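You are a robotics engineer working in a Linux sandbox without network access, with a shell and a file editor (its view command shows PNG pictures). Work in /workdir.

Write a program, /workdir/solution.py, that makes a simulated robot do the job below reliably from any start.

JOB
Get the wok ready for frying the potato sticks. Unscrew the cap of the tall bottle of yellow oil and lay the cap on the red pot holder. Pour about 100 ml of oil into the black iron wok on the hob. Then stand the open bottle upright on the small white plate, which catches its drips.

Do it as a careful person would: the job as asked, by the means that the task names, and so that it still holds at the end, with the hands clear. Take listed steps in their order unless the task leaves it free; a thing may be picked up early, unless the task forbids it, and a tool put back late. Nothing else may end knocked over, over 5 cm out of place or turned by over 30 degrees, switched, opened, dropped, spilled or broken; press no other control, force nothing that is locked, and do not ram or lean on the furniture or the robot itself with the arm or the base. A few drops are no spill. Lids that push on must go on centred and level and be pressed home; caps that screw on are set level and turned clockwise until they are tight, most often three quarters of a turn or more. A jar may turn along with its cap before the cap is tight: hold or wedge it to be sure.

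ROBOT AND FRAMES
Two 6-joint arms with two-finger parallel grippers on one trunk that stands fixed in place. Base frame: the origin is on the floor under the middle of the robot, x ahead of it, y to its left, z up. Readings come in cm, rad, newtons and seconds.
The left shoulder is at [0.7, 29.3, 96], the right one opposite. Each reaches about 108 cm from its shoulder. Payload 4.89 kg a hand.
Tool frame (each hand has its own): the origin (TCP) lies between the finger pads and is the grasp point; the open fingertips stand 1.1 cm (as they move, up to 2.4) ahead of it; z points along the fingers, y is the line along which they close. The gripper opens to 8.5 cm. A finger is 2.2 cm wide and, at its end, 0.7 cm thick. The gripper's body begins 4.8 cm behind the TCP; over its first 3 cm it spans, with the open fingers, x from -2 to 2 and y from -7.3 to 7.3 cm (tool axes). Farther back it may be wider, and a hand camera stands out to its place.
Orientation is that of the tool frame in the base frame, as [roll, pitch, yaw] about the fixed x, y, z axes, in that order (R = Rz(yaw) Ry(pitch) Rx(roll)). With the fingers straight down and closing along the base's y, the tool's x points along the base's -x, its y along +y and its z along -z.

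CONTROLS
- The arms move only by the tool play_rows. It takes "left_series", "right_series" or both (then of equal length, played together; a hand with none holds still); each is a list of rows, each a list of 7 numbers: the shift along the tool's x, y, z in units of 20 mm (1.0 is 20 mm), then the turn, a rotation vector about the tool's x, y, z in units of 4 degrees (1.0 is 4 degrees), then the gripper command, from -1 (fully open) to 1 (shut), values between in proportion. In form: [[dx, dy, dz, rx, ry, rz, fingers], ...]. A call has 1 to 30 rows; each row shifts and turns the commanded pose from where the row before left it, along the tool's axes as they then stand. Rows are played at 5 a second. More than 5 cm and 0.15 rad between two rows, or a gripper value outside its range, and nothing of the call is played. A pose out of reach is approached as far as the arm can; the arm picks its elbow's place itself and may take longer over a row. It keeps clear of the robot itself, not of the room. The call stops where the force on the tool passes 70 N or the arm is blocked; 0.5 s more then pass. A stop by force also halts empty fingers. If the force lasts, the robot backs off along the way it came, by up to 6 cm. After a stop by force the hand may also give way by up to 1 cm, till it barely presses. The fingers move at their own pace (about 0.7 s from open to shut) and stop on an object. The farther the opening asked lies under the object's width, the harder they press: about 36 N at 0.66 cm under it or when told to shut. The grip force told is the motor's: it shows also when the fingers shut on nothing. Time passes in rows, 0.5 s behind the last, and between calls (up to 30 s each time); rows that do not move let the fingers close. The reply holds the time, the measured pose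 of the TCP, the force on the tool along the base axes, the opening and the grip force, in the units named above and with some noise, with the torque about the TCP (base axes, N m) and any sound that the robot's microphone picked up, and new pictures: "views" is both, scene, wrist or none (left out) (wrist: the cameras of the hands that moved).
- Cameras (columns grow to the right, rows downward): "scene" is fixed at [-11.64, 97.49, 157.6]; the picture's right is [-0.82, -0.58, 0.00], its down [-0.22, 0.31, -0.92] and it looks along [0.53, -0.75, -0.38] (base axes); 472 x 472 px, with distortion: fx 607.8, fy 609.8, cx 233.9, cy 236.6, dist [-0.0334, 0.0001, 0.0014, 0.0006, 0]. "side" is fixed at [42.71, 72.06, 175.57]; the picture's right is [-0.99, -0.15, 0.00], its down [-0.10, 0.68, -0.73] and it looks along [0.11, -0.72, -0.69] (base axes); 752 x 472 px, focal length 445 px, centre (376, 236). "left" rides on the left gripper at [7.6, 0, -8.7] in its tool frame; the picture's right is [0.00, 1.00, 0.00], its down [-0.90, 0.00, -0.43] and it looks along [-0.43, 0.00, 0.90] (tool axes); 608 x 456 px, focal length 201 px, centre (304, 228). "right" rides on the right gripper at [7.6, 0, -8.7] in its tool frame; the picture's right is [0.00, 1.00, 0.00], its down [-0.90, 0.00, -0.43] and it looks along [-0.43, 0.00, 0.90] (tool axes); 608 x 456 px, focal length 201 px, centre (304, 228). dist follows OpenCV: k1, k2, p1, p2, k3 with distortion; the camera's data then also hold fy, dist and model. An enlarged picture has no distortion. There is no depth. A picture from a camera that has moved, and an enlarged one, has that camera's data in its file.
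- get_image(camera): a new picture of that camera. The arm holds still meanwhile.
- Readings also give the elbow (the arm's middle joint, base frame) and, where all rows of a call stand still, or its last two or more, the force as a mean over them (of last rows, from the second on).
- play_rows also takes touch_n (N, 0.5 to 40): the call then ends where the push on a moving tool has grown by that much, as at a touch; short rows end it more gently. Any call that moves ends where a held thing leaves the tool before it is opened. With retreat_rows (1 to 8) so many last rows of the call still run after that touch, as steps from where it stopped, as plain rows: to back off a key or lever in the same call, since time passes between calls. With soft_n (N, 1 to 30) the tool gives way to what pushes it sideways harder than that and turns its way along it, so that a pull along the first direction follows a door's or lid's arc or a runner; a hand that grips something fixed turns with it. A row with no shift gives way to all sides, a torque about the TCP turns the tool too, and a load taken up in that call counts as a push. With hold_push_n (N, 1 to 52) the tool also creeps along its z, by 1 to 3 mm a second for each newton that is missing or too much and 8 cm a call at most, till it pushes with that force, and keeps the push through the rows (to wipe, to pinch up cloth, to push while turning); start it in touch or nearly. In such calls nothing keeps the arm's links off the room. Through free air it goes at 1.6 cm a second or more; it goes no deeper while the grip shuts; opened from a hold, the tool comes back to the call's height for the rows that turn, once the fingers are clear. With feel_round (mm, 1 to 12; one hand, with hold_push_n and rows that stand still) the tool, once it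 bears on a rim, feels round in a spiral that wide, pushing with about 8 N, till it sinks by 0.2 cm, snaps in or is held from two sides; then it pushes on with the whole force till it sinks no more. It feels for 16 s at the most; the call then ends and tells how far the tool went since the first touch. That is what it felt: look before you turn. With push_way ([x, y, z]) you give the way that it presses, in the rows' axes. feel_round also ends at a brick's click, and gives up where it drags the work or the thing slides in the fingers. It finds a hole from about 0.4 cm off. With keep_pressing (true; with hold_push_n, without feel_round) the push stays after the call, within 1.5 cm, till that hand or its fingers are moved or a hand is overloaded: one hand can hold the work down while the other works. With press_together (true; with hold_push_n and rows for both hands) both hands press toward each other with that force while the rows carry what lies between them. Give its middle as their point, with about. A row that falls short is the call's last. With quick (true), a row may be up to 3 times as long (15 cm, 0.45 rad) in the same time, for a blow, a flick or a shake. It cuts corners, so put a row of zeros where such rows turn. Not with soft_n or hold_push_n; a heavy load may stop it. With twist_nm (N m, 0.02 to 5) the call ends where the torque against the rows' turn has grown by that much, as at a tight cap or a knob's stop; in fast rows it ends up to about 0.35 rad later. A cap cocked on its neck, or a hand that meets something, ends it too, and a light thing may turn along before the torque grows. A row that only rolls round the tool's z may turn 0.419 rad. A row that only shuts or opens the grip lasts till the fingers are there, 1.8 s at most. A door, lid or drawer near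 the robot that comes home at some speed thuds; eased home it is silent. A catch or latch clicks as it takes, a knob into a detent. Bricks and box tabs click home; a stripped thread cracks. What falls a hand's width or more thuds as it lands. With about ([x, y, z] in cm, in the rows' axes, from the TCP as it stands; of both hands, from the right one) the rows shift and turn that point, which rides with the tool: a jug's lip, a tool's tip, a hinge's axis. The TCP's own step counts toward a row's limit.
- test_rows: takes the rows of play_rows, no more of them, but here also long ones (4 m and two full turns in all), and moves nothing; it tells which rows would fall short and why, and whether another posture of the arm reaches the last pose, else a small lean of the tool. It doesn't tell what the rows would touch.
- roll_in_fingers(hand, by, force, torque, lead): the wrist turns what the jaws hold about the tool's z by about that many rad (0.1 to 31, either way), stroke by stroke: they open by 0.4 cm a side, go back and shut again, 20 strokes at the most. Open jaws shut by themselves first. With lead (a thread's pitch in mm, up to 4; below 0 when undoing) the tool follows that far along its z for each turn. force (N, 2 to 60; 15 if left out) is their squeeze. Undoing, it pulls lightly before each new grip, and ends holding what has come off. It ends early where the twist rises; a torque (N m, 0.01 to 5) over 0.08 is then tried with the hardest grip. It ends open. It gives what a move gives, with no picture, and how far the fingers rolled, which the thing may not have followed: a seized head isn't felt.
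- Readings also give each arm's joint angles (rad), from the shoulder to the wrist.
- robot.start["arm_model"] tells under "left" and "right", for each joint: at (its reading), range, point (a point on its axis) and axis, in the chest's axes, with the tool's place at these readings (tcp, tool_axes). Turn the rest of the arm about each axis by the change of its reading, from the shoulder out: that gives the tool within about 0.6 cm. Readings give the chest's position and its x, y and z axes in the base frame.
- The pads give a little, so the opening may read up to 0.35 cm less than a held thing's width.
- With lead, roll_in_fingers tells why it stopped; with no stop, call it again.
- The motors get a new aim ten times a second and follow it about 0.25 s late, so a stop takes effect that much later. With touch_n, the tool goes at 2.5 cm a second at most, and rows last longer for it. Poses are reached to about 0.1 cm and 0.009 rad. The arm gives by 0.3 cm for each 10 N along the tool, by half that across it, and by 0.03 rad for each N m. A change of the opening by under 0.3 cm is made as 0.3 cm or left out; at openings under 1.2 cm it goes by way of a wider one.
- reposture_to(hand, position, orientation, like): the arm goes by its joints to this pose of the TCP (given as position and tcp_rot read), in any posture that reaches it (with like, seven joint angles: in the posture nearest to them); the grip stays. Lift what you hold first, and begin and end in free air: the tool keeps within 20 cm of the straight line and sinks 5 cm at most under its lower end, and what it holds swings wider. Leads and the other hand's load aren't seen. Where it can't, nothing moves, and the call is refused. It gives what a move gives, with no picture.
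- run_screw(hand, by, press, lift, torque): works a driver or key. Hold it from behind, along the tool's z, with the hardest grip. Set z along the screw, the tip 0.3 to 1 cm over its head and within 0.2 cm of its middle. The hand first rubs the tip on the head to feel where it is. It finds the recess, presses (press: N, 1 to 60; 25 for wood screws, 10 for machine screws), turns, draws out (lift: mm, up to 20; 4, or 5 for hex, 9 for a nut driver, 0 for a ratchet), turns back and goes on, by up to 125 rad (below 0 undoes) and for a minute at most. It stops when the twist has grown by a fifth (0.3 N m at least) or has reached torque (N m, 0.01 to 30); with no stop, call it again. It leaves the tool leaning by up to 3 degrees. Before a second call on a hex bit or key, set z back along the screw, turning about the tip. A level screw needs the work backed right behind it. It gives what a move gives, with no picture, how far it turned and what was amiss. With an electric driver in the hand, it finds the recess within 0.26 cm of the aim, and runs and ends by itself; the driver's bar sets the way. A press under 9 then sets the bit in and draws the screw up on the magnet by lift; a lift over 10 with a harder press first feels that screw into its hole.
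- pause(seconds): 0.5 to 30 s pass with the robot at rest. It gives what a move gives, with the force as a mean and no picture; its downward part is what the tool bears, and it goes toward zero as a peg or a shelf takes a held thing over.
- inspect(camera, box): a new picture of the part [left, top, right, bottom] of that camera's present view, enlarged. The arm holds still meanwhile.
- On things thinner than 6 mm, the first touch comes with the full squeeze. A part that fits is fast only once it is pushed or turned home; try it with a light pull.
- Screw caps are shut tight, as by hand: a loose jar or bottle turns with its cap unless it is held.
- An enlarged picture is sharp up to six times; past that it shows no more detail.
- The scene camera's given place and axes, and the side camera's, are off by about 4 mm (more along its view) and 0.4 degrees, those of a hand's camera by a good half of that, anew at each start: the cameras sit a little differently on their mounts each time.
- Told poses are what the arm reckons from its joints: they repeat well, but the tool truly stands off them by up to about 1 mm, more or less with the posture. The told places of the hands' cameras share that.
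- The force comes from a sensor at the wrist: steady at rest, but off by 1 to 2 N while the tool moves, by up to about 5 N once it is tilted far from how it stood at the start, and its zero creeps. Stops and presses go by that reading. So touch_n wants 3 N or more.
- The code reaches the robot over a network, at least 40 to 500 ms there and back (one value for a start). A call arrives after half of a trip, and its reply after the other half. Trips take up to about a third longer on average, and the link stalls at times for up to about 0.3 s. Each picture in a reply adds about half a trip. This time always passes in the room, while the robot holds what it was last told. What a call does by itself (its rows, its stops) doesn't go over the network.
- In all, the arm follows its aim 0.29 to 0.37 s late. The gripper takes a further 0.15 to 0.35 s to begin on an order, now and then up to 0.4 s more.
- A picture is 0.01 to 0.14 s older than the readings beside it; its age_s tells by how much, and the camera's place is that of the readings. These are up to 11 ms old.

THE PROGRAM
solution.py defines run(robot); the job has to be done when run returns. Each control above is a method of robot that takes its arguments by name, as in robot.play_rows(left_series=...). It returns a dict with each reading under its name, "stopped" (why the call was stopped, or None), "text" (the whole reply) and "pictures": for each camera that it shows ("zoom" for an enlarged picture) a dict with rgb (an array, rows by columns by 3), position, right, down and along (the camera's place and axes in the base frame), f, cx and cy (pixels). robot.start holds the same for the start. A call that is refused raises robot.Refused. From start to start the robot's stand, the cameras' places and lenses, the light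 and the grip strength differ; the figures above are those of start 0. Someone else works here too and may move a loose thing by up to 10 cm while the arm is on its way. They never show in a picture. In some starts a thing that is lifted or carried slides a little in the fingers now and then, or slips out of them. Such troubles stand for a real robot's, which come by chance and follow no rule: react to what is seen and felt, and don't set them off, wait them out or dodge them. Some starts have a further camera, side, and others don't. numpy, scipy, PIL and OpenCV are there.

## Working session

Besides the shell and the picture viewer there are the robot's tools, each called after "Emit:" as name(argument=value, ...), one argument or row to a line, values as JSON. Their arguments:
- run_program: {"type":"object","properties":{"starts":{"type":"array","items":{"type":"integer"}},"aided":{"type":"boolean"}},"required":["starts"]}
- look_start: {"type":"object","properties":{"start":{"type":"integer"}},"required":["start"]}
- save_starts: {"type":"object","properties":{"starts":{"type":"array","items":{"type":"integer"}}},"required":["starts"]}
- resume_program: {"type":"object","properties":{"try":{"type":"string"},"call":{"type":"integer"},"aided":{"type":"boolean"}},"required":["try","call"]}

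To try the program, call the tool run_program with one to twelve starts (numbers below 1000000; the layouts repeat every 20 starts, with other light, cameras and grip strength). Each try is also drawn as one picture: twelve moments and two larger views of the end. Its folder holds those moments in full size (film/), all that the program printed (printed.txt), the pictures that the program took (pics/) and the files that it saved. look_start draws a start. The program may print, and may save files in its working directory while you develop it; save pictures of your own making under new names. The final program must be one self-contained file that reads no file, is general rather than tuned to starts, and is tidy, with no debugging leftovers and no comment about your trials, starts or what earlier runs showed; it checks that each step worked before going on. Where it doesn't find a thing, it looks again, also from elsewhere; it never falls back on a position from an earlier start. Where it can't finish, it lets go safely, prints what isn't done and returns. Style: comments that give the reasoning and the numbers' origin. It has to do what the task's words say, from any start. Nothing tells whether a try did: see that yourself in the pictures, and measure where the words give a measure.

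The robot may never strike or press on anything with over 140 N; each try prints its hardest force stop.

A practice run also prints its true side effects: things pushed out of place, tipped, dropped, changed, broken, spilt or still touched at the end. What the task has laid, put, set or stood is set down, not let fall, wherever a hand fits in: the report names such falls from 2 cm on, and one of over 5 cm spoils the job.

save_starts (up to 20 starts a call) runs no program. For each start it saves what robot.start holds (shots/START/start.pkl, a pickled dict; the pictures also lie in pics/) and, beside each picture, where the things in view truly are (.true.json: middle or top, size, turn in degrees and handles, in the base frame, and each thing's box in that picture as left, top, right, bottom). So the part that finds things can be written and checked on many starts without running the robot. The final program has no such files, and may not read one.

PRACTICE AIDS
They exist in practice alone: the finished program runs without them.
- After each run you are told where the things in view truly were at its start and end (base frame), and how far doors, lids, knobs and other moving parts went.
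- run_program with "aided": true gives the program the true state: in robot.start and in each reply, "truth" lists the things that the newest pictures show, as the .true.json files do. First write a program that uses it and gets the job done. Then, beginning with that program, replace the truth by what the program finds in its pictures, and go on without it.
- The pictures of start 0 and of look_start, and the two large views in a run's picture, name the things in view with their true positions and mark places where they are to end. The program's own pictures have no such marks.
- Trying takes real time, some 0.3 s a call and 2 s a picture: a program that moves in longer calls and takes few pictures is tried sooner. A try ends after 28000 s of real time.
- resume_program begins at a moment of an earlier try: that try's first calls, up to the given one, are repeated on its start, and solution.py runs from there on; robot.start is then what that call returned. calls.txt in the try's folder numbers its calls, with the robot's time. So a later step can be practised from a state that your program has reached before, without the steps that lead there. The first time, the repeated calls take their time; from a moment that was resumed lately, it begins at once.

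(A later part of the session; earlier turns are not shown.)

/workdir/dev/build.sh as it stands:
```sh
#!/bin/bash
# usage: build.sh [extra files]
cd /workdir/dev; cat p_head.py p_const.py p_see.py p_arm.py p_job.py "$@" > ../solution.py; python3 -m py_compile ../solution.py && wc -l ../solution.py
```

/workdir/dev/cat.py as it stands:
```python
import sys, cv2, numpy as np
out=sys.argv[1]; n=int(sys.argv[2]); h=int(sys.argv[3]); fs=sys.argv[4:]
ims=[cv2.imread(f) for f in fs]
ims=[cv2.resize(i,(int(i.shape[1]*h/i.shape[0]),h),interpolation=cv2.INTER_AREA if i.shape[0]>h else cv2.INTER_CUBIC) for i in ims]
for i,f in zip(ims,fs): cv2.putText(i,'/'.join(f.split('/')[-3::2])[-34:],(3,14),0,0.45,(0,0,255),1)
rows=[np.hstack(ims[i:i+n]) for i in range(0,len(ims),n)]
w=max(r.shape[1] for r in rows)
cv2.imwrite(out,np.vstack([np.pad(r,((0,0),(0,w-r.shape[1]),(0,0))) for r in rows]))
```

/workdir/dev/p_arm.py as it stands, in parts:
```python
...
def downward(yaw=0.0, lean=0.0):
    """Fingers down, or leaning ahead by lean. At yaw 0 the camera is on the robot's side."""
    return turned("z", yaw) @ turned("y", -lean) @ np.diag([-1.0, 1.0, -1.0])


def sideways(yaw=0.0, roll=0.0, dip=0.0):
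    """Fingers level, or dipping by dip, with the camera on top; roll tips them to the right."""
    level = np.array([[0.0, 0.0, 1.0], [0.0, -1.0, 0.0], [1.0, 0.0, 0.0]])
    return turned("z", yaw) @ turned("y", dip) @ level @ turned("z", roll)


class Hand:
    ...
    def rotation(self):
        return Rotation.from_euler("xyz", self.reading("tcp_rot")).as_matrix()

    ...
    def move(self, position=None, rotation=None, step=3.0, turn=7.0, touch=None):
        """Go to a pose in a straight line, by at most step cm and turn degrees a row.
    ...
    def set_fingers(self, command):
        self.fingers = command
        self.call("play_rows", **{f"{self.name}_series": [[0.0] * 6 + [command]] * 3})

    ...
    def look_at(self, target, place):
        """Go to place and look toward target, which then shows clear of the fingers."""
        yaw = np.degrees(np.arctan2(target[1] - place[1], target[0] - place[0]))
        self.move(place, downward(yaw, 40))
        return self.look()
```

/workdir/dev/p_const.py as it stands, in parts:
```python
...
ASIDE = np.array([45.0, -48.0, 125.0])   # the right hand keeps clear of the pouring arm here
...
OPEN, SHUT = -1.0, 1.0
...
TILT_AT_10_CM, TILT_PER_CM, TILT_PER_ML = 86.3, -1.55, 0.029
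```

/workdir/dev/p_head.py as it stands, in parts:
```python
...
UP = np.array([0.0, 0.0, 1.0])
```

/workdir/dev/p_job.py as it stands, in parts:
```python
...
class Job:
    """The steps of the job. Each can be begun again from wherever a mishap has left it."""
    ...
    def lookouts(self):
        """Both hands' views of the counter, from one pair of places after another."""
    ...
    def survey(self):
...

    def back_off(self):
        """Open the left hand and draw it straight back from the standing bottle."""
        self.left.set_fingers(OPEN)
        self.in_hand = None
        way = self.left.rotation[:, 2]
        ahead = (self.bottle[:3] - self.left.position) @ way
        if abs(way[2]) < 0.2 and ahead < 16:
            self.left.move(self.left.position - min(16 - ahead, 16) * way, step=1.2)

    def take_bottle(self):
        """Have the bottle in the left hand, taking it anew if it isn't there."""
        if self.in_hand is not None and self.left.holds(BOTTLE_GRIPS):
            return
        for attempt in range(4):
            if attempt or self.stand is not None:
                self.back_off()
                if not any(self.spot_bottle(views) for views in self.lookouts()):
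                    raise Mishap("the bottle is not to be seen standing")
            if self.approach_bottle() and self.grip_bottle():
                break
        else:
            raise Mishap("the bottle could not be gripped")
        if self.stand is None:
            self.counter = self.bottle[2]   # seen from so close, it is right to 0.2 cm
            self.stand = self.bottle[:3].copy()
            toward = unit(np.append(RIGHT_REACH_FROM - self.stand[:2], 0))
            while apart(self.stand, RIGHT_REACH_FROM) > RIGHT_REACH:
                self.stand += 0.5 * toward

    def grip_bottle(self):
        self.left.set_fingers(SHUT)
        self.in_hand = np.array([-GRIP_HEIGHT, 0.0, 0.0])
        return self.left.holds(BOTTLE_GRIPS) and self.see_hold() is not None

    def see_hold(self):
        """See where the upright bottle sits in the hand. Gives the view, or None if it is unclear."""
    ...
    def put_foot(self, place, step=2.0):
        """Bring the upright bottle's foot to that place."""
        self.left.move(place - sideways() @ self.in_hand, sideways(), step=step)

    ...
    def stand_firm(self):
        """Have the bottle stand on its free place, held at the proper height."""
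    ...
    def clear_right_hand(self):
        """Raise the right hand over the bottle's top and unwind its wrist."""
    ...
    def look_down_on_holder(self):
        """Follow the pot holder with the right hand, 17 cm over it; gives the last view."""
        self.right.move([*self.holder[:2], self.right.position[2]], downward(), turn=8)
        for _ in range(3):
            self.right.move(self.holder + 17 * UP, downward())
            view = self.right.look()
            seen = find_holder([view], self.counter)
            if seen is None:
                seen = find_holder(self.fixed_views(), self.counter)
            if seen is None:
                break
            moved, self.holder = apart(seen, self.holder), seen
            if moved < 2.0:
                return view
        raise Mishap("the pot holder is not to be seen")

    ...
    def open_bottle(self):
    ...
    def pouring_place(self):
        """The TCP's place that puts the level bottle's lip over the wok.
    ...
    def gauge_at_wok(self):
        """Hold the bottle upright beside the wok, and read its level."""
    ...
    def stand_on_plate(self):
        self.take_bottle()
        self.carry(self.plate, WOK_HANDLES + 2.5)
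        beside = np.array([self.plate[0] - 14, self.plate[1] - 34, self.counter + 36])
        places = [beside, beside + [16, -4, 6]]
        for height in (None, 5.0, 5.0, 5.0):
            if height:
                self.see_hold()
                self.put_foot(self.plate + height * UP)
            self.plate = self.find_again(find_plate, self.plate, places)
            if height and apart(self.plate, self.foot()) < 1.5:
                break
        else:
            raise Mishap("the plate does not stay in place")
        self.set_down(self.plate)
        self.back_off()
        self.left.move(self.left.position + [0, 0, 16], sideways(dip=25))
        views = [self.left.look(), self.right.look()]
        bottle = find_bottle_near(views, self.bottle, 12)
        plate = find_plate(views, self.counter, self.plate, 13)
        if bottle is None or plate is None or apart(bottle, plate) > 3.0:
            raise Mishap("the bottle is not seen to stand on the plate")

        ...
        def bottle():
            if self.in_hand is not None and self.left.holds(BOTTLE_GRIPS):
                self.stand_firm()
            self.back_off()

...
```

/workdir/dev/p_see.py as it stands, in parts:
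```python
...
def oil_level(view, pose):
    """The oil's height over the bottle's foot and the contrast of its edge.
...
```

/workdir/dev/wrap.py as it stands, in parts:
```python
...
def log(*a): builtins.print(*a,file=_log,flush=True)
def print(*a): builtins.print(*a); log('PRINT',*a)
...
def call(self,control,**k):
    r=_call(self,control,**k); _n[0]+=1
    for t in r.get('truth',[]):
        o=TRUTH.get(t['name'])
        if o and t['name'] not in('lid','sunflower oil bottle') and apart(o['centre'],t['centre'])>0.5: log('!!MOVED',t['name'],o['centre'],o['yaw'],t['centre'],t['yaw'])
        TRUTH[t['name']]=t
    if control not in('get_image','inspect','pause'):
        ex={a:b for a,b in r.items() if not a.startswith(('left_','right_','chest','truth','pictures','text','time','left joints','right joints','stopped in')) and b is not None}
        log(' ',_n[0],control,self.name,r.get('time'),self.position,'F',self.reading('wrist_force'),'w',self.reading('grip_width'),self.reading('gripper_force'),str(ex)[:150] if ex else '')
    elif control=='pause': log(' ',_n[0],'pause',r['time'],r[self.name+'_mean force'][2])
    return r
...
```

```bash
cd /workdir; sed -i "s/if o and t\['name'\] not in('lid','sunflower oil bottle')/if o and t['name'] not in('lid','sunflower oil bottle','potato stick')/" dev/wrap.py; grep -v 'potato' runs/010_start0/log.txt | awk 'NR>=34 && NR<=105' | grep -v '^  [0-9]* pause' | cut -c1-150
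cat > dev/x1.py <<'E'
def run(robot):
    job=Job(robot); next(job.lookouts()); L=job.left
    L.move([55,18,126],sideways())
    def test(P,R):
        f=L.rotation; P0=L.position
        mid=np.array([60,P[1],P[2]]); rows=[]
        for a,b,Ra,Rb in ((P0,mid,f,R),(mid,np.array(P),R,R)):
            rows.append([*(Ra.T@(b-a)/2).tolist(),*(Rotation.from_matrix(Ra.T@Rb).as_rotvec(degrees=True)/4).tolist(),-1])
        t=robot.test_rows(left_series=rows)['text']
        return t
    log(test([25,7,101.5],sideways()))
    for yaw,dip,z in ((0,0,101.5),(-20,0,101.5),(20,0,101.5),(-40,0,101.5),(0,20,106),(0,0,119)):
        out=[]
        for y in (-12,-3,7,17,27,37):
            lo,hi=20,60
            while hi-lo>1:
                m=(lo+hi)//2
                if 'every row is in reach' in test([m,y,z],sideways(yaw,dip=dip)): hi=m
                else: lo=m
            out.append(hi)
        print(yaw,dip,z,out)
E
dev/build.sh wrap.py x1.py
```

```text
  30 play_rows right 49.0 [ 58.65   5.13 118.52] F [0.  0.4 0.7] w 3.64 34.4 
  31 roll_in_fingers right 73.9 [ 58.56   5.14 119.39] F [ 0.  -0.1 -0.1] w 3.64 35.2 {'stopped': 'it has come off its thread and is still held', 'fin
  32 play_rows right 76.3 [ 58.6    5.15 122.39] F [-0.3 -0.2 -0.9] w 3.64 35.8 
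  33 play_rows right 79.0 [ 58.63   5.17 122.41] F [-0.2  0.   0. ] w 3.64 35.5 
  34 play_rows right 82.6 [ 50.71 -21.08 122.28] F [-0.1 -0.1 -0.2] w 3.64 35.4 
  35 play_rows right 84.4 [ 50.87 -21.02 108.38] F [-0.5 -0.2 -0.1] w 3.64 35.5 
FIND_HOLDER 36 [ 49.27 -21.34  91.14] err [-1.73 -1.34  0.54] cpu 0.0
  37 play_rows right 86.3 [ 49.23 -21.36  95.88] F [ 0.2 -0.8  0.4] w 3.64 35.5 
  38 play_rows right 88.9 [ 49.27 -21.32  93.64] F [-0.5 -0.4  0.6] w 3.64 36.2 {'stopped': "stopped in row 10 (right hand): the force on the tool cha
  39 play_rows right 90.8 [ 49.28 -21.32  93.64] F [-0.6 -0.4 -0.5] w 5.56 0.2 
  40 play_rows right 92.5 [ 49.17 -21.38  93.63] F [-0.5 -0.6  0.2] w 8.51 0.0 
  41 play_rows right 94.2 [ 49.29 -21.32 108.1 ] F [-0.6 -0.1  0.1] w 8.51 0.0 
FIND_HOLDER 42 [ 50.8  -21.4   91.14] err [-0.2  -1.4   0.54] cpu 0.0
FIND_CAP 42 [ 49.29 -21.39  92.04] err [ 0.09 -0.09  0.14] cpu 0.0
  43 play_rows right 95.8 [ 49.31 -21.31 108.1 ] F [-0.5  0.  -0.3] w 8.51 0.1 
  44 play_rows right 97.5 [ 49.23 -21.28 122.8 ] F [-0.3 -0.4 -0.2] w 8.51 0.0 
  45 play_rows right 100.4 [ 45.05 -47.98 125.02] F [-1.   1.3  0.1] w 8.51 0.0 
  47 play_rows left 104.2 [ 58.17   5.12 119.15] F [ 5.2 -1.  -4.3] w 7.56 35.9 
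  48 play_rows left 107.0 [ 75.15  -4.07 119.19] F [ 5.2 -0.9 -4.2] w 7.56 35.4 
FIT_HELD_BOTTLE 49 (array([ 75.3 ,  -4.08, 107.61,  -0.14]), 0.12511417269706726) err [-0.1   0.02 -0.14] cpu 0.0
FIT_HELD_BOTTLE 50 (array([ 75.29,  -4.07, 107.63,  -0.14]), 0.12643881142139435) err [-0.11  0.03 -0.12] cpu 0.0
OIL_LEVEL 50 (9.060000000000006, 0.07982298821736236) err  cpu 0.0
  51 play_rows right 108.3 [ 44.99 -48.   124.96] F [-0.8  1.4  0.8] w 8.51 0.0 
FIND_WOK 52 [ 78.38 -24.12 102.94] err [-0.62 -0.62  2.94] cpu 0.0
  53 play_rows left 113.0 [ 75.75  -5.93 114.11] F [ 5.1 -1.2 -3.5] w 7.6 36.2 
  54 play_rows left 114.1 [ 75.78  -5.92 114.15] F [ 4.9 -1.4 -3.8] w 7.6 35.0 
  67 play_rows left 131.9 [ 75.14  -4.05 119.24] F [ 5.2 -1.3 -3.4] w 7.56 36.0 
TIP 90.66 wanted 100.0 felt 73.3
  68 play_rows left 132.9 [ 73.68  -3.86 119.23] F [ 5.3 -1.1 -3.5] w 7.56 35.7 
FIT_HELD_BOTTLE 69 (array([ 73.8 ,  -3.87, 107.66,  -0.45]), 0.1224498450756073) err [-0.1   0.03 -0.1 ] cpu 0.0
FIT_HELD_BOTTLE 70 (array([ 73.83,  -3.85, 107.64,  -0.95]), 0.12077043950557709) err [-0.07  0.05 -0.11] cpu 0.0
OIL_LEVEL 70 (7.320000000000004, 0.06936570598041435) err  cpu 0.0
  71 play_rows left 137.5 [ 55.78  26.68 119.06] F [ 5.1 -0.7 -3.3] w 7.56 35.4 
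  72 play_rows right 141.1 [ 42.12  -7.26 126.14] F [-1.5 -0.4  0. ] w 8.51 0.1 
FIND_PLATE 73 [55.78 26.8  90.64] err [-0.22 -0.2  -0.36] cpu 0.0
FIT_HELD_BOTTLE 74 (array([ 55.93,  26.67, 107.52,   0.31]), 0.12669770419597626) err [-0.07 -0.03 -0.13] cpu 0.0
  75 play_rows left 143.3 [ 55.67  26.77 107.21] F [ 5.3 -0.8 -3.1] w 7.56 35.5 
  76 play_rows right 144.3 [ 41.97  -7.24 125.93] F [-1.4  0.   0.2] w 8.51 0.1 
FIND_PLATE 77 [56.   26.8  90.64] err [ 0.   -0.2  -0.36] cpu 0.0
  78 play_rows left 145.6 [ 55.8   26.82 105.16] F [ 5.3 -1.3 -3.3] w 7.56 35.3 
  79 play_rows left 148.8 [ 55.85  26.81 102.1 ] F [ 5.3 -1.2 -2.6] w 7.56 36.0 {'stopped': "stopped in row 13 (left hand): the force on the tool chan
FIT_HELD_BOTTLE 80 (array([55.94, 26.82, 90.55, -0.45]), 0.12289842963218689) err [-0.16  0.02 -0.1 ] cpu 0.0
  81 play_rows left 150.7 [ 55.83  26.81 102.11] F [ 5.  -0.8  0.4] w 8.51 0.0 
  82 play_rows left 154.2 [ 41.46  26.78 102.02] F [ 5.2 -1.2  0.2] w 8.51 0.0 {'left hand out of reach, approached as far as the arm can': "row 13 (r
PRINT While standing the bottle on the plate: the left arm does not reach [ 40.  27. 102.].
  83 play_rows left 155.5 [ 41.47  26.78 102.03] F [ 5.3 -0.9  0. ] w 8.51 0.0 
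  84 play_rows left 156.5 [ 41.47  26.78 102.04] F [ 5.5 -1.2  0.3] w 8.51 0.0 {'left hand out of reach, approached as far as the arm can': "row 1 (ro
PRINT While standing the bottle on the plate: the left arm does not reach [ 40.  27. 102.].
  85 play_rows left 157.8 [ 41.47  26.78 102.03] F [ 5.4 -0.9  0.3] w 8.51 0.1 
  86 play_rows left 158.8 [ 41.47  26.78 102.03] F [ 5.5 -1.   0.3] w 8.51 0.1 {'left hand out of reach, approached as far as the arm can': "row 1 (ro
PRINT While standing the bottle on the plate: the left arm does not reach [ 40.  27. 102.].
  87 play_rows left 160.2 [ 41.47  26.78 102.03] F [ 5.4 -0.8  0.3] w 8.51 0.0 
  88 play_rows left 161.1 [ 41.47  26.78 102.03] F [ 5.4 -1.1  0.2] w 8.51 0.1 {'left hand out of reach, approached as far as the arm can': "row 1 (ro
PRINT While standing the bottle on the plate: the left arm does not reach [ 40.  27. 102.].
  89 play_rows right 162.5 [ 41.96  -7.24 125.94] F [-1.7 -0.3  0.5] w 8.51 0.0 
  90 play_rows left 163.9 [ 41.47  26.78 102.03] F [ 5.5 -1.2  0.2] w 8.51 0.1 
  91 play_rows left 164.8 [ 41.47  26.78 102.04] F [ 5.6 -0.8  0.2] w 8.51 0.0 {'left hand out of reach, approached as far as the arm can': "row 1 (ro
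PRINT Could not let go of the bottle: the left arm does not reach [ 40.  27. 102.].
PRINT Not done: standing the bottle on the plate.
986 ../solution.py
```

Emit:
run_program(
  starts=[0],
  aided=true,
)

```text
start 0: the program ran to its end; ended at 19 s after 196 calls; force stops 0; side effects: none; picture: runs/011_start0/film.png
truly, at the start (base frame, cm): sunflower oil bottle middle [60.0, 7.0, 103.6], turned -90.0 degrees; iron wok middle [79.0, -23.5, 100.0], turned 38.0 degrees; side plate middle [56.0, 27.0, 91.0], turned -90.0 degrees; lid middle [60.0, 7.0, 116.7], turned -90.0 degrees
truly, at the end (base frame, cm): sunflower oil bottle middle [60.0, 7.0, 103.6], turned -90.0 degrees; iron wok middle [79.0, -23.5, 100.0], turned 38.0 degrees; side plate middle [56.0, 27.0, 91.0], turned -90.0 degrees; lid middle [60.0, 7.0, 116.7], turned -90.0 degrees; potato stick middle [74.0, 17.5, 93.3], turned 58.0 degrees; pot holder middle [51.0, -20.0, 90.6], turned 0.0 degrees; potato stick middle [76.1, 14.5, 92.9], turned -2.0 degrees; potato stick middle [75.6, 12.7, 92.2], turned -17.0 degrees; potato stick middle [76.9, 16.7, 92.3], turned -23.0 degrees; potato stick middle [76.7, 11.5, 92.5], turned -5.0 degrees; potato stick middle [76.9, 15.8, 92.1], turned -20.0 degrees; scalloped glass bowl middle [77.0, 15.5, 92.6], turned -90.0 degrees; potato stick middle [76.3, 13.6, 91.9], turned -15.0 degrees; potato stick middle [77.5, 14.5, 92.1], turned -19.0 degrees; potato stick middle [77.6, 18.2, 92.0], turned -22.0 degrees; potato stick middle [79.1, 16.7, 92.3], turned -21.0 degrees
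0 0 101.5 [26, 24, 23, 21, 42, 49]
-20 0 101.5 [22, 21, 21, 38, 46, 46]
20 0 101.5 [49, 44, 38, 33, 27, 42]
-40 0 101.5 [21, 21, 21, 40, 42, 40]
0 20 106 [60, 23, 21, 21, 21, 41]
0 0 119 [60, 25, 23, 21, 21, 44]
```

```bash
cd /workdir/dev; python3 - <<'E'
s=open('p_job.py').read()
old=s[s.index('    def back_off(self):'):s.index('    def take_bottle(self):')]
new='''    def back_off(self):
        """Open the left hand, draw it straight back from the standing bottle and raise it."""
        self.left.set_fingers(OPEN)
        self.in_hand = None
        way = self.left.rotation[:, 2]
        if abs(way[2]) < 0.2:   # it is still level, as it was on the way in
            ahead = max((self.bottle[:3] - self.left.position) @ way, 0.0)
            clear = self.left.position - max(8.5 - ahead, 0.0) * way
            self.left.move(clear, step=1.0)
            yaw = np.degrees(np.arctan2(way[1], way[0]))
            self.left.move(clear - 7 * way + 16 * UP, sideways(yaw, dip=35))

'''
s=s.replace(old,new)
s=s.replace('''        self.left.move(place - sideways() @ self.in_hand, sideways(), step=step)''','''        # Far to the left, a hand that points straight ahead folds the arm against the trunk.
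        facing = sideways(np.clip(place[1] - 10, 0, 25))
        self.left.move(place - facing @ self.in_hand, facing, step=step, turn=4.0)''')
s=s.replace('''        self.left.move(self.left.position + [0, 0, 16], sideways(dip=25))
''','')
s=s.replace('''            self.right.move(self.holder + 17 * UP, downward())''','''            self.right.move(self.holder + [3, 0, 17], downward())   # the fingers hide what is ahead''')
s=s.replace("if moved < 2.0:","if moved < 3.0:")
open('p_job.py','w').write(s)
E
cat > x2.py <<'E'
def run(robot):
    job=Job(robot); L=job.left; job.survey(); job.open_bottle(); job.clear_right_hand(); job.right.look_at(job.wok,ASIDE)
    def weigh(n):
        job.stand_firm(); P=L.position; W=[]
        for i in range(n):
            L.set_fingers(OPEN); L.move(P+[0,0,0.01]); a=L.weigh(0.5); L.set_fingers(SHUT); L.move(P+[0,0,1.0],step=0.5); b=L.weigh(0.5); L.move(P+[0,0,0.05],step=0.4); W.append(b-a)
        W=np.array(W); log('WEIGHT',W.mean().round(3),np.median(W).round(3),(W.std()/len(W)**.5).round(3),W)
        L.set_fingers(OPEN); L.move(P); job.grip_bottle(); log('LEVELSTAND',oil_level(job.see_hold(),job.bottle))
    job.stand_firm(); P=L.position
    for dz in (-1,1,2,3,0):
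        L.set_fingers(OPEN); L.move(P+[0,0,dz],step=0.5); L.set_fingers(SHUT); v=job.see_hold(); log('SLIDE',dz,job.in_hand,v and oil_level(v,job.bottle))
    weigh(30)
    level=job.gauge_at_wok()
    for wanted in (100,15,100,30,60):
        tilt=TILT_AT_10_CM+TILT_PER_CM*(level-10)+TILT_PER_ML*wanted
        up=L.position
        L.move(job.pouring_place(),sideways(roll=tilt-6),turn=4.5); L.move(job.pouring_place(),sideways(roll=tilt),turn=3.5)
        t0=L.readings['time']; tr=[]
        while L.readings['time']<t0+10.5: f=L.weigh(0.5); tr.append((round(L.readings['time']-t0,2),round(f,2)))
        L.weigh(max(0.5,t0+12-L.readings['time']))
        real=np.degrees(np.arccos(L.rotation[2,0])); T=L.readings['time']-t0
        L.move(up,sideways(),turn=5.5); new=job.gauge_at_wok()
        log('POUR',wanted,round(tilt,2),round(real,2),round(T,1),round(level,2),round(new,2),[(a,float(b)) for a,b in tr]); level=new
    weigh(30)
    job.stand_on_plate()
E
./build.sh wrap.py x2.py
```

```text
994 ../solution.py
```

Emit:
run_program(
  starts=[6,3,11,8],
  aided=true,
)

```text
start 6: the program crashed; ended at 974 s after 623 calls; force stops 0; side effects: oil is still touched; picture: runs/012_start6/film.png
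truly, at the start (base frame, cm): sunflower oil bottle middle [60.0, 7.0, 103.6], turned -90.0 degrees; iron wok middle [79.0, -23.5, 100.0], turned 38.0 degrees; side plate middle [56.0, 27.0, 91.0], turned -90.0 degrees; lid middle [60.0, 7.0, 116.7], turned -90.0 degrees; pot holder middle [51.0, -20.0, 90.6], turned 0.0 degrees
truly, at the end (base frame, cm): sunflower oil bottle middle [87.2, 23.2, 109.3], turned -82.0 degrees; iron wok middle [79.0, -23.5, 100.0], turned 38.0 degrees; side plate middle [56.0, 27.0, 91.0], turned -90.0 degrees; potato stick middle [78.9, 18.8, 92.1], turned -26.0 degrees; potato stick middle [79.1, 16.8, 92.3], turned -21.0 degrees; potato stick middle [76.9, 16.7, 92.3], turned -23.0 degrees; potato stick middle [74.0, 17.5, 93.3], turned 58.0 degrees; scalloped glass bowl middle [77.0, 15.5, 92.6], turned -90.0 degrees; potato stick middle [76.9, 15.8, 92.0], turned -21.0 degrees; potato stick middle [77.5, 14.5, 92.1], turned -19.0 degrees; potato stick middle [76.1, 14.5, 92.9], turned -3.0 degrees; potato stick middle [76.3, 13.6, 91.9], turned -15.0 degrees; small steel bowl middle [94.5, 12.0, 92.4], turned -90.0 degrees; potato stick middle [76.7, 11.5, 92.5], turned -5.0 degrees; potato stick middle [75.6, 12.7, 92.2], turned -17.0 degrees; right lid clamp middle [80.1, 46.8, 107.8], turned to -0.0 degrees (shut 0.0, open 115.0)
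truly, parts that move: top drawer slides from 0 (shut) to 475 (open) mm: 0 at the start, 0 to 0 on the way, 0 at the end; right lid clamp turns from 0 (shut) to 115 (open) degrees: -0 at the start, -0 to -0 on the way, -0 at the end
Traceback (most recent call last):
  File "solution.py", line 994, in run
    job.stand_on_plate()
    ~~~~~~~~~~~~~~~~~~^^
  File "solution.py", line 886, in stand_on_plate
    raise Mishap("the plate does not stay in place")
<run_path>.Mishap: the plate does not stay in place

start 3: the program ran to its end; ended at 950 s after 616 calls; force stops 0; side effects: none; picture: runs/012_start3/film.png
truly, at the start (base frame, cm): sunflower oil bottle middle [60.0, 7.0, 103.6], turned -90.0 degrees; iron wok middle [79.0, -23.5, 100.0], turned 38.0 degrees; side plate middle [56.0, 27.0, 91.0], turned -90.0 degrees; lid middle [60.0, 7.0, 116.7], turned -90.0 degrees; pot holder middle [51.0, -20.0, 90.6], turned 0.0 degrees
truly, at the end (base frame, cm): sunflower oil bottle middle [55.8, 26.6, 104.3], turned -79.0 degrees; iron wok middle [79.0, -23.5, 100.0], turned 38.0 degrees; side plate middle [56.0, 27.0, 91.0], turned -90.0 degrees; lid middle [50.7, -21.4, 91.9], turned 89.0 degrees; pot holder middle [51.0, -20.0, 90.6], turned 0.0 degrees; potato stick middle [74.0, 17.5, 93.3], turned 58.0 degrees; potato stick middle [76.1, 14.5, 92.9], turned -3.0 degrees; potato stick middle [75.6, 12.7, 92.2], turned -17.0 degrees; potato stick middle [76.9, 16.7, 92.3], turned -23.0 degrees; potato stick middle [76.9, 15.8, 92.0], turned -21.0 degrees; potato stick middle [76.3, 13.6, 91.9], turned -15.0 degrees; scalloped glass bowl middle [77.0, 15.5, 92.6], turned -90.0 degrees
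truly, parts that move: top drawer slides from 0 (shut) to 475 (open) mm: 0 at the start, 0 to 0 on the way, 0 at the end; right lid clamp turns from 0 (shut) to 115 (open) degrees: -0 at the start, -0 to -0 on the way, -0 at the end

start 11: the program ran to its end; ended at 856 s after 616 calls; force stops 0; side effects: none; picture: runs/012_start11/film.png
truly, at the start (base frame, cm): sunflower oil bottle middle [65.0, 2.0, 103.6], turned -90.0 degrees; iron wok middle [84.0, -28.5, 100.0], turned 38.0 degrees; side plate middle [61.0, 22.0, 91.0], turned -90.0 degrees; lid middle [65.0, 2.0, 116.7], turned -90.0 degrees
truly, at the end (base frame, cm): sunflower oil bottle middle [61.1, 22.1, 104.3], turned -73.0 degrees; iron wok middle [84.0, -28.5, 100.0], turned 38.0 degrees; side plate middle [61.0, 22.0, 91.0], turned -90.0 degrees; lid middle [55.7, -26.3, 91.9], turned 90.0 degrees; pot holder middle [56.0, -25.0, 90.6], turned 0.0 degrees; potato stick middle [79.0, 12.5, 93.3], turned 58.0 degrees; potato stick middle [81.1, 9.5, 92.9], turned -3.0 degrees; potato stick middle [81.9, 11.7, 92.3], turned -23.0 degrees; potato stick middle [80.6, 7.7, 92.2], turned -17.0 degrees
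truly, parts that move: top drawer slides from 0 (shut) to 475 (open) mm: 0 at the start, 0 to 0 on the way, 0 at the end; right lid clamp turns from 0 (shut) to 115 (open) degrees: -0 at the start, -0 to -0 on the way, -0 at the end; front lid clamp turns from 0 (shut) to 115 (open) degrees: -0 at the start, -0 to -0 on the way, -0 at the end

start 8: the program crashed; ended at 880 s after 625 calls; force stops 0; side effects: oil is still touched; picture: runs/012_start8/film.png
truly, at the start (base frame, cm): sunflower oil bottle middle [65.0, 7.0, 103.6], turned -90.0 degrees; iron wok middle [84.0, -23.5, 100.0], turned 38.0 degrees; side plate middle [61.0, 27.0, 91.0], turned -90.0 degrees; lid middle [65.0, 7.0, 116.7], turned -90.0 degrees; pot holder middle [56.0, -20.0, 90.6], turned 0.0 degrees
truly, at the end (base frame, cm): sunflower oil bottle middle [62.8, 27.7, 108.0], turned -71.0 degrees; iron wok middle [84.0, -23.5, 100.0], turned 38.0 degrees; side plate middle [61.0, 27.0, 91.0], turned -90.0 degrees; potato stick middle [79.0, 17.5, 93.3], turned 58.0 degrees; potato stick middle [81.9, 16.7, 92.3], turned -23.0 degrees; potato stick middle [81.1, 14.5, 92.9], turned -3.0 degrees; potato stick middle [82.6, 18.2, 92.0], turned -22.0 degrees; potato stick middle [81.9, 15.8, 92.0], turned -21.0 degrees; scalloped glass bowl middle [82.0, 15.5, 92.6], turned -90.0 degrees; potato stick middle [80.6, 12.7, 92.2], turned -17.0 degrees; potato stick middle [83.9, 18.8, 92.1], turned -26.0 degrees; potato stick middle [81.3, 13.6, 91.9], turned -15.0 degrees; potato stick middle [82.5, 14.5, 92.1], turned -19.0 degrees; potato stick middle [84.1, 16.7, 92.3], turned -21.0 degrees; potato stick middle [81.7, 11.5, 92.5], turned -5.0 degrees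; right lid clamp middle [85.1, 46.8, 107.8], turned to -0.0 degrees (shut 0.0, open 115.0)
truly, parts that move: top drawer slides from 0 (shut) to 475 (open) mm: 0 at the start, 0 to 0 on the way, 0 at the end; right lid clamp turns from 0 (shut) to 115 (open) degrees: -0 at the start, -0 to -0 on the way, -0 at the end; front lid clamp turns from 0 (shut) to 115 (open) degrees: -0 at the start, -0 to -0 on the way, -0 at the end
Traceback (most recent call last):
  File "solution.py", line 994, in run
    job.stand_on_plate()
    ~~~~~~~~~~~~~~~~~~^^
  File "solution.py", line 887, in stand_on_plate
    self.set_down(self.plate)
    ~~~~~~~~~~~~~^^^^^^^^^^^^
  File "solution.py", line 692, in set_down
    raise Mishap("the bottle met nothing to stand on")
<run_path>.Mishap: the bottle met nothing to stand on
```

```bash
cd /workdir; for s in 6 3 11 8; do echo == $s; grep -E '^(SLIDE|WEIGHT|LEVELSTAND|POUR)' runs/012_start$s/log.txt | cut -c1-210 | sed 's/np.float64//g' | awk '/^WEIGHT/{print $1,$2,$3,$4;next} /^POUR/{print $1,$2,$3,$4,$5,$6,$7, $9,$11,$13,$15,$NF;next} {print}'; grep FIND_PLATE runs/012_start$s/log.txt; done; tail -8 runs/012_start8/log.txt | cut -c1-160; ls runs/012_start6/pics | tail -12
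```

```text
== 6
SLIDE -1 [-10.72   0.04  -0.04] (11.300000000000008, 0.08015073046309237)
SLIDE 1 [-12.62   0.1   -0.08] (5.880000000000003, 0.08049170453861894)
SLIDE 2 [-12.62   0.1   -0.08] None
SLIDE 3 [-14.98   0.12   0.16] (5.240000000000002, 0.08400064199672773)
SLIDE 0 [-11.75   0.09   0.09] (11.380000000000008, 0.06815109030430852)
WEIGHT 5.843 5.835 0.041
LEVELSTAND (11.340000000000007, 0.07482404587464736)
POUR 100 87.0 87.19 12.7 11.42 10.44 3.67), 3.57), 3.52), 3.5), 3.35)]
POUR 15 86.05 85.82 12.7 10.44 10.44 3.51), 3.52), 3.52), 3.51), 3.56)]
POUR 100 88.52 88.91 12.7 10.44 9.2 3.15), 3.06), 2.94), 2.9), 2.7)]
POUR 30 88.41 88.62 12.7 9.2 8.96 2.49), 2.47), 2.48), 2.49), 2.44)]
POUR 60 89.65 89.83 12.7 8.96 8.22 2.34), 2.33), 2.28), 2.25), 2.11)]
WEIGHT 4.42 4.395 0.043
LEVELSTAND (8.140000000000004, 0.07737801313541395)
FIND_PLATE 5 [87.53 21.5  90.68] err [31.53 -5.5  -0.32] cpu 0.3
FIND_PLATE 611 [88.95 23.8  90.91] err [32.95 -3.2  -0.09] cpu 0.0
FIND_PLATE 615 [96.85 17.8  90.91] err [40.85 -9.2  -0.09] cpu 0.0
FIND_PLATE 619 [87.   23.15 90.91] err [31.   -3.85 -0.09] cpu 0.0
FIND_PLATE 623 [86.63 24.7  90.91] err [30.63 -2.3  -0.09] cpu 0.0
== 3
SLIDE -1 [-10.69  -0.04   0.03] (10.660000000000007, 0.08722340962001283)
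SLIDE 1 [-12.58   0.03   0.02] (10.700000000000006, 0.07406717493857473)
SLIDE 2 [-12.58   0.03   0.02] None
SLIDE 3 [-14.5   -0.19  -0.12] (10.700000000000006, 0.07052936930698954)
SLIDE 0 [-11.65  -0.11   0.09] (10.680000000000007, 0.07159440554371917)
WEIGHT 5.692 5.69 0.039
LEVELSTAND (10.660000000000007, 0.08646299494406173)
POUR 100 88.21 88.4 12.7 10.64 9.64 2.11), 2.05), 2.0), 1.94), 1.82)]
POUR 15 87.29 87.08 12.8 9.64 9.62 1.53), 1.51), 1.51), 1.5), 1.52)]
POUR 100 89.79 89.83 12.7 9.62 8.28 1.39), 1.31), 1.24), 1.19), 0.96)]
POUR 30 89.84 89.48 12.7 8.28 8.12 1.06), 1.04), 1.03), 1.0), 0.99)]
POUR 60 90.95 90.8 12.8 8.12 7.34 0.87), 0.86), 0.81), 0.77), 0.67)]
WEIGHT 4.127 4.095 0.037
LEVELSTAND (7.300000000000004, 0.07411675928311932)
FIND_PLATE 5 [56.08 26.9  90.89] err [ 0.08 -0.1  -0.11] cpu 0.3
FIND_PLATE 604 [56.25 27.12 90.72] err [ 0.25  0.12 -0.28] cpu 0.0
FIND_PLATE 608 [55.98 26.8  90.72] err [-0.02 -0.2  -0.28] cpu 0.0
FIND_PLATE 616 [56.1  27.   90.72] err [ 0.1  -0.   -0.28] cpu 0.0
== 11
SLIDE -1 [-10.68  -0.05   0.02] (10.840000000000007, 0.0795421036441229)
SLIDE 1 [-12.73  -0.     0.03] (10.900000000000007, 0.07657498487070027)
SLIDE 2 [-13.5   -0.24  -0.38] (4.480000000000001, 0.08412246447486875)
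SLIDE 3 [-14.79  -0.01   0.21] (5.540000000000003, 0.07824148574329848)
SLIDE 0 [-11.63  -0.03   0.04] (10.840000000000007, 0.07706382487765126)
WEIGHT 5.723 5.72 0.044
LEVELSTAND (10.840000000000007, 0.0720321998219596)
POUR 100 87.99 87.99 12.6 10.78 9.78 6.5), 6.39), 6.33), 6.3), 6.22)]
POUR 15 87.08 87.02 12.6 9.78 9.76 6.23), 6.26), 6.26), 6.28), 6.36)]
POUR 100 89.57 89.71 12.6 9.76 8.32 6.12), 5.99), 5.9), 5.85), 5.71)]
POUR 30 89.77 89.83 12.5 8.32 7.7 6.05), 6.0), 6.01), 6.02), 5.99)]
POUR 60 91.6 91.32 12.6 7.7 6.9 5.91), 5.84), 5.81), 5.78), 5.65)]
WEIGHT 3.952 3.93 0.051
LEVELSTAND (6.9200000000000035, 0.06887940588715753)
FIND_PLATE 5 [60.95 22.02 90.56] err [-0.05  0.02 -0.44] cpu 0.3
FIND_PLATE 604 [61.08 22.32 90.47] err [ 0.08  0.32 -0.53] cpu 0.0
FIND_PLATE 608 [61.03 22.17 90.47] err [ 0.03  0.17 -0.53] cpu 0.0
FIND_PLATE 616 [61.   22.12 90.47] err [ 0.    0.12 -0.53] cpu 0.0
== 8
SLIDE -1 [-10.51  -0.08   0.88] (9.200000000000006, 0.07611322015697095)
SLIDE 1 [-12.5   -0.09   0.77] (9.240000000000006, 0.07840689295367338)
SLIDE 2 [-12.99  -0.06  -0.16] (6.280000000000003, 0.06193483829614661)
SLIDE 3 [-14.58  -0.07   1.  ] (4.0600000000000005, 0.08422219343903754)
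SLIDE 0 [-11.39  -0.07   0.72] (9.200000000000006, 0.0651514475625151)
WEIGHT 4.996 5.175 0.159
LEVELSTAND (9.460000000000006, 0.07346077521304667)
POUR 100 90.47 90.52 12.6 9.18 7.56 6.16), 6.04), 5.95), 5.91), 5.71)]
POUR 15 90.52 90.23 12.6 7.56 7.48 5.63), 5.58), 5.58), 5.57), 5.54)]
POUR 100 93.11 93.5 12.5 7.48 13.68 5.79), 5.6), 5.53), 5.45), 5.09)]
POUR 30 81.47 81.46 12.5 13.68 13.7 4.44), 4.41), 4.43), 4.45), 4.49)]
POUR 60 82.3 82.32 12.6 13.7 4.7 5.09), 5.05), 5.07), 5.07), 5.13)]
WEIGHT 3.083 3.12 0.054
LEVELSTAND (9.080000000000005, 0.07270867128410963)
FIND_PLATE 5 [60.5  26.93 90.61] err [-0.5  -0.07 -0.39] cpu 0.3
FIND_PLATE 618 [60.8  27.47 90.19] err [-0.2   0.47 -0.81] cpu 0.0
FIND_PLATE 622 [60.68 27.22 90.19] err [-0.32  0.22 -0.81] cpu 0.0
FIND_PLATE 618 [60.8  27.47 90.19] err [-0.2   0.47 -0.81] cpu 0.0
FIT_HELD_BOTTLE 619 (array([ 60.49,  26.9 , 110.04,  20.76]), 0.04354125261306763) err [-2.21 -0.4  -2.81] cpu 0.0
  620 play_rows left 873.4 [ 61.03  27.23 111.87] F [-0.4  2.1 -3.9] w 7.49 35.7 
  621 play_rows right 874.3 [ 46.54  -7.12 125.5 ] F [ 0.8 -0.3  0. ] w 8.5 0.0 
FIND_PLATE 622 [60.68 27.22 90.19] err [-0.32  0.22 -0.81] cpu 0.0
  623 play_rows left 875.5 [ 60.72  26.99 109.92] F [-0.2  1.9 -4.2] w 7.49 35.9 
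  624 play_rows left 879.4 [ 60.8  27.  105.4] F [-0.5  1.8 -4.1] w 7.49 36.0 
FIT_HELD_BOTTLE 625 (array([61.32, 27.1 , 91.06, 15.69]), 0.03930478170514107) err [-1.48 -0.6  -3.29] cpu 0.0
665_zoom.json
665_zoom.png
668_right.json
668_right.png
669_zoom.json
669_zoom.png
672_right.json
672_right.png
673_zoom.json
673_zoom.png
676_right.json
676_right.png
```

```bash
cd /workdir; head -32 runs/012_start8/log.txt | cut -c1-140; grep FIT_HELD runs/012_start8/log.txt | tail -22 | cut -c1-120 | sed 's/array//'
```

```text
  1 play_rows right 1.9 [ 41.94 -21.97 128.05] F [ 0.9  0.4 -1.2] w 8.5 0.1 
  2 reposture_to left 6.7 [ 40.04  17.97 126.02] F [ 0.9  1.9 -0.8] w 8.5 0.1 
CAMERA_SIDE_ERROR 3 -0.23542600896860988 err  cpu 0.0
CAMERA_SIDE_ERROR 4 0.11771300448430494 err  cpu 0.0
FIT_BOTTLE 4 (array([64.6 ,  6.96, 90.15,  0.  ]), 0.04610943794250488) err [-0.4  -0.04  0.2 ] cpu 0.0
FIT_BOTTLE 5 (array([64.55,  6.93, 89.91,  0.  ]), 0.05124533176422119) err [-0.45 -0.07 -0.04] cpu 0.2
FIND_HOLDER 5 [ 55.4  -21.    91.11] err [-0.6  -1.    0.51] cpu 0.0
FIND_WOK 5 [ 84.25 -24.12 102.91] err [ 0.25 -0.62  2.91] cpu 0.3
FIND_PLATE 5 [60.5  26.93 90.61] err [-0.5  -0.07 -0.39] cpu 0.3
  6 play_rows left 10.9 [ 46.52   7.07 101.38] F [ 0.5  3.4 -1.6] w 8.5 0.0 
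FIT_BOTTLE 7 (array([65.62,  6.9 , 89.34,  0.  ]), 0.10845375061035156) err [ 0.62 -0.1  -0.61] cpu 0.1
  8 play_rows left 12.4 [ 53.14   6.83 100.85] F [ 0.3  3.3 -2. ] w 8.5 0.0 
FIT_BOTTLE 9 (array([65.3 ,  6.93, 89.38,  0.  ]), 0.10190039128065109) err [ 0.3  -0.07 -0.57] cpu 0.0
  10 play_rows left 13.7 [ 57.79   6.98 100.83] F [-0.7  3.4 -1.8] w 8.5 0.1 
FIT_BOTTLE 11 (array([65.05,  6.97, 89.46,  0.  ]), 0.10799732059240341) err [ 0.05 -0.03 -0.49] cpu 0.0
  12 play_rows left 14.8 [ 58.03   6.92 100.94] F [-0.4  4.1 -2. ] w 8.5 0.1 
  13 play_rows left 18.5 [ 65.09   6.94 100.96] F [ 0.   3.8 -2.1] w 8.5 0.0 
  14 play_rows left 20.8 [ 65.05   6.94 100.97] F [-0.8  3.7 -2.2] w 7.56 36.8 
FIT_HELD_BOTTLE 15 (array([65.05,  7.  , 89.49, -0.71]), 0.13030539453029633) err [-0.05  0.   -0.56] cpu 0.0
  16 play_rows left 23.0 [ 65.03   6.97 104.1 ] F [-1.7  2.   1.5] w 7.59 36.7 
  17 play_rows left 24.5 [ 60.31   2.85 104.12] F [3.  6.7 3.5] w 7.59 37.0 
  18 play_rows left 25.4 [ 60.15   2.78 104.11] F [4.1 7.2 5.8] w 7.59 36.7 
  19 play_rows left 26.4 [ 60.12   2.73 104.12] F [ 2.   3.9 -2.1] w 7.59 36.8 {'stopped': "stopped in row 2 (left hand): the force on the t
FIT_HELD_BOTTLE 20 (array([59.93,  2.91, 89.57,  2.03]), 0.049568645656108856) err [-0.07  0.11 -0.48] cpu 0.0
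FIT_HELD_BOTTLE 21 (array([59.22,  2.83, 89.99,  6.03]), 0.05108581483364105) err [-0.78  0.03 -0.06] cpu 0.0
  22 play_rows left 28.6 [ 59.95   2.73 104.11] F [ 0.4  3.4 -2.1] w 8.5 0.0 
  23 play_rows left 30.6 [ 59.24   2.82 100.98] F [-0.3  3.4 -1.4] w 8.5 0.0 
  24 play_rows left 32.3 [ 59.2    2.8  100.95] F [-0.2  3.  -1.9] w 7.59 37.9 
FIT_HELD_BOTTLE 25 (array([59.84,  2.89, 89.54, -1.48]), 0.12761932611465454) err [-0.06  0.09 -0.51] cpu 0.0
  26 play_rows right 35.5 [ 59.91   2.96 127.89] F [ 0.4  0.  -0.5] w 8.5 0.2 
  27 play_rows right 38.6 [ 59.75   2.82 123.33] F [ 0.4 -0.2  0.2] w 8.5 0.0 
FIND_CAP 28 [ 59.79   3.   116.24] err [-0.11  0.2  -0.56] cpu 0.0
FIT_HELD_BOTTLE 292 (([ 81.56,  -3.61, 106.55,   2.84]), 0.11947517842054367) err [-0.04  0.09 -0.4 ] cpu 0.0
FIT_HELD_BOTTLE 309 (([ 78.75,  -3.8 , 106.44,   4.8 ]), 0.1133524551987648) err [ 0.05  0.   -0.51] cpu 0.0
FIT_HELD_BOTTLE 313 (([59.13,  3.21, 90.3 ,  3.64]), 0.04913783073425293) err [-0.77  0.31  0.25] cpu 0.0
FIT_HELD_BOTTLE 314 (([59.79,  3.04, 89.6 ,  3.14]), 0.1115306094288826) err [-0.11  0.14 -0.45] cpu 0.0
FIT_HELD_BOTTLE 318 (([59.88,  3.1 , 89.51,  6.09]), 0.11819949746131897) err [-0.02  0.1  -0.44] cpu 0.0
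FIT_HELD_BOTTLE 321 (([ 79.66,  -3.84, 107.16,   7.47]), 0.12069937586784363) err [ 0.06 -0.04 -0.59] cpu 0.0
FIT_HELD_BOTTLE 322 (([ 79.67,  -3.81, 107.16,   7.72]), 0.12148230522871017) err [-0.03 -0.02 -0.59] cpu 0.0
FIT_HELD_BOTTLE 338 (([ 79.37,  -3.9 , 107.31,   4.98]), 0.11786593496799469) err [-0.03  0.   -0.44] cpu 0.0
FIT_HELD_BOTTLE 339 (([ 79.37,  -3.9 , 107.29,   4.98]), 0.11630662530660629) err [-0.03  0.   -0.46] cpu 0.0
FIT_HELD_BOTTLE 355 (([ 79.59,  -3.84, 107.  ,   5.22]), 0.11985952407121658) err [-0.11 -0.04 -0.45] cpu 0.0
FIT_HELD_BOTTLE 356 (([ 79.59,  -3.82, 107.01,   5.47]), 0.11940905451774597) err [-0.11 -0.02 -0.44] cpu 0.1
FIT_HELD_BOTTLE 372 (([ 79.72,  -4.17, 107.13,   4.77]), 0.12507449090480804) err [-0.08  0.03 -0.42] cpu 0.0
FIT_HELD_BOTTLE 373 (([ 79.72,  -4.17, 107.12,   4.77]), 0.1250801980495453) err [-0.08  0.03 -0.43] cpu 0.0
FIT_HELD_BOTTLE 389 (([ 79.9 ,  -4.13, 106.69,   3.58]), 0.07932555675506592) err [ 0.6  -0.03 -0.56] cpu 0.0
FIT_HELD_BOTTLE 390 (([ 79.89,  -4.13, 106.69,   3.33]), 0.07943691313266754) err [ 0.59 -0.03 -0.56] cpu 0.0
FIT_HELD_BOTTLE 394 (([60.08,  2.8 , 89.34,  4.48]), 0.07043586671352386) err [ 0.88  0.1  -0.81] cpu 0.0
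FIT_HELD_BOTTLE 395 (([60.08,  2.8 , 89.32,  4.48]), 0.07026001811027527) err [ 0.88  0.1  -0.83] cpu 0.0
FIT_HELD_BOTTLE 399 (([60.01,  2.9 , 89.52,  5.09]), 0.12535859644412994) err [ 0.01  0.   -0.53] cpu 0.0
FIT_HELD_BOTTLE 613 (([59.91,  3.1 , 84.43,  2.73]), 0.06488890200853348) err [-1.99  0.2  -5.62] cpu 0.0
FIT_HELD_BOTTLE 614 (([59.95,  3.1 , 84.4 ,  2.23]), 0.06479033827781677) err [-1.95  0.2  -5.65] cpu 0.0
FIT_HELD_BOTTLE 619 (([ 60.49,  26.9 , 110.04,  20.76]), 0.04354125261306763) err [-2.21 -0.4  -2.81] cpu 0.0
FIT_HELD_BOTTLE 625 (([61.32, 27.1 , 91.06, 15.69]), 0.03930478170514107) err [-1.48 -0.6  -3.29] cpu 0.0
```

```bash
cd /workdir; cat > dev/pics.py <<'E'
import glob,json,cv2,numpy as np,re
def listing(run):
    """pictures of a run, keyed by the wrapper's call number (one picture per get_image/inspect)"""
    return sorted(glob.glob(f'/workdir/runs/{run}/pics/*.png'))
def load(f):
    j=json.load(open(f[:-4]+'.json')); j['rgb']=cv2.imread(f)[:,:,::-1].copy(); return j
E
ls runs/012_start8/pics/*.png | xargs -n1 basename | tr '\n' ' '; echo; cat runs/012_start8/pics/$(ls runs/012_start8/pics | grep zoom.json | tail -1) | tr -d '\n ' | cut -c1-500; echo; grep -n -B1 SLIDE runs/012_start6/log.txt | grep -v '^--' | cut -c1-100|head -0; grep FIT_HELD runs/012_start6/log.txt | head -9 | cut -c1-120 | sed 's/array//'; ls runs/012_start6/pics/*.png | xargs -n1 basename | head -24 | tr '\n' ' '
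```

```text
000_left.png 000_right.png 000_scene.png 000_side.png 004_left.png 005_right.png 006_zoom.png 008_left.png 011_left.png 013_left.png 018_zoom.png 024_zoom.png 025_zoom.png 030_zoom.png 034_right.png 038_right.png 052_right.png 059_right.png 064_right.png 065_zoom.png 070_zoom.png 075_zoom.png 079_zoom.png 084_zoom.png 089_zoom.png 090_zoom.png 325_zoom.png 326_zoom.png 330_zoom.png 331_zoom.png 349_zoom.png 353_zoom.png 354_zoom.png 358_zoom.png 361_zoom.png 362_zoom.png 379_zoom.png 380_zoom.png 397_zoom.png 398_zoom.png 415_zoom.png 416_zoom.png 433_zoom.png 434_zoom.png 438_zoom.png 439_zoom.png 443_zoom.png 665_zoom.png 666_zoom.png 670_right.png 671_zoom.png 674_right.png 677_zoom.png 
{"position":[52.43,24.46,113.03],"right":[0.3004,-0.9538,0.0081],"down":[-0.4094,-0.1366,-0.902],"along":[0.8615,0.2676,-0.4315],"f":406.8,"cx":304.0,"cy":158.1,"age_s":0.091}

FIT_HELD_BOTTLE 15 (([59.93,  7.01, 90.21,  1.55]), 0.13559241592884064) err [-0.17  0.01  0.16] cpu 0.0
FIT_HELD_BOTTLE 20 (([58.23,  5.29, 90.21, -3.69]), 0.12862586975097656) err [-0.07 -0.01  0.16] cpu 0.0
FIT_HELD_BOTTLE 21 (([58.23,  5.29, 90.19, -3.69]), 0.1276330053806305) err [-0.07 -0.01  0.14] cpu 0.0
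FIT_HELD_BOTTLE 47 (([58.21,  5.27, 90.33, -2.33]), 0.1231452077627182) err [-0.09  0.07  0.18] cpu 0.0
FIT_HELD_BOTTLE 51 (([58.2 ,  5.33, 90.24, -3.52]), 0.1338302046060562) err [-0.09  0.03  0.19] cpu 0.0
FIT_HELD_BOTTLE 55 (([58.26,  5.22, 90.28, -3.79]), 0.07212430983781815) err [-0.14  0.02  0.23] cpu 0.0
FIT_HELD_BOTTLE 59 (([58.11,  5.52, 90.43, -0.3 ]), 0.04741823673248291) err [-0.29  0.32  0.38] cpu 0.0
FIT_HELD_BOTTLE 63 (([58.58,  5.23, 90.05, -4.2 ]), 0.053689077496528625) err [0.08 0.03 0.  ] cpu 0.0
FIT_HELD_BOTTLE 67 (([58.33,  5.24, 90.26, -4.7 ]), 0.12328558415174484) err [-0.17  0.04  0.21] cpu 0.0
000_left.png 000_right.png 000_scene.png 000_side.png 004_left.png 005_right.png 006_zoom.png 008_left.png 011_left.png 013_left.png 018_zoom.png 024_zoom.png 025_zoom.png 029_right.png 033_right.png 046_right.png 053_right.png 058_right.png 059_zoom.png 064_zoom.png 069_zoom.png 074_zoom.png 079_zoom.png 084_zoom.png xargs: basename: terminated by signal 13
```

```bash
cd /workdir; python3 dev/cat.py dev/v.png 4 300 runs/012_start6/pics/{084,069,074,079}_zoom.png runs/012_start8/pics/{024,398,415,433,443,665,671,677}_zoom.png
```

```text
(no output)
```

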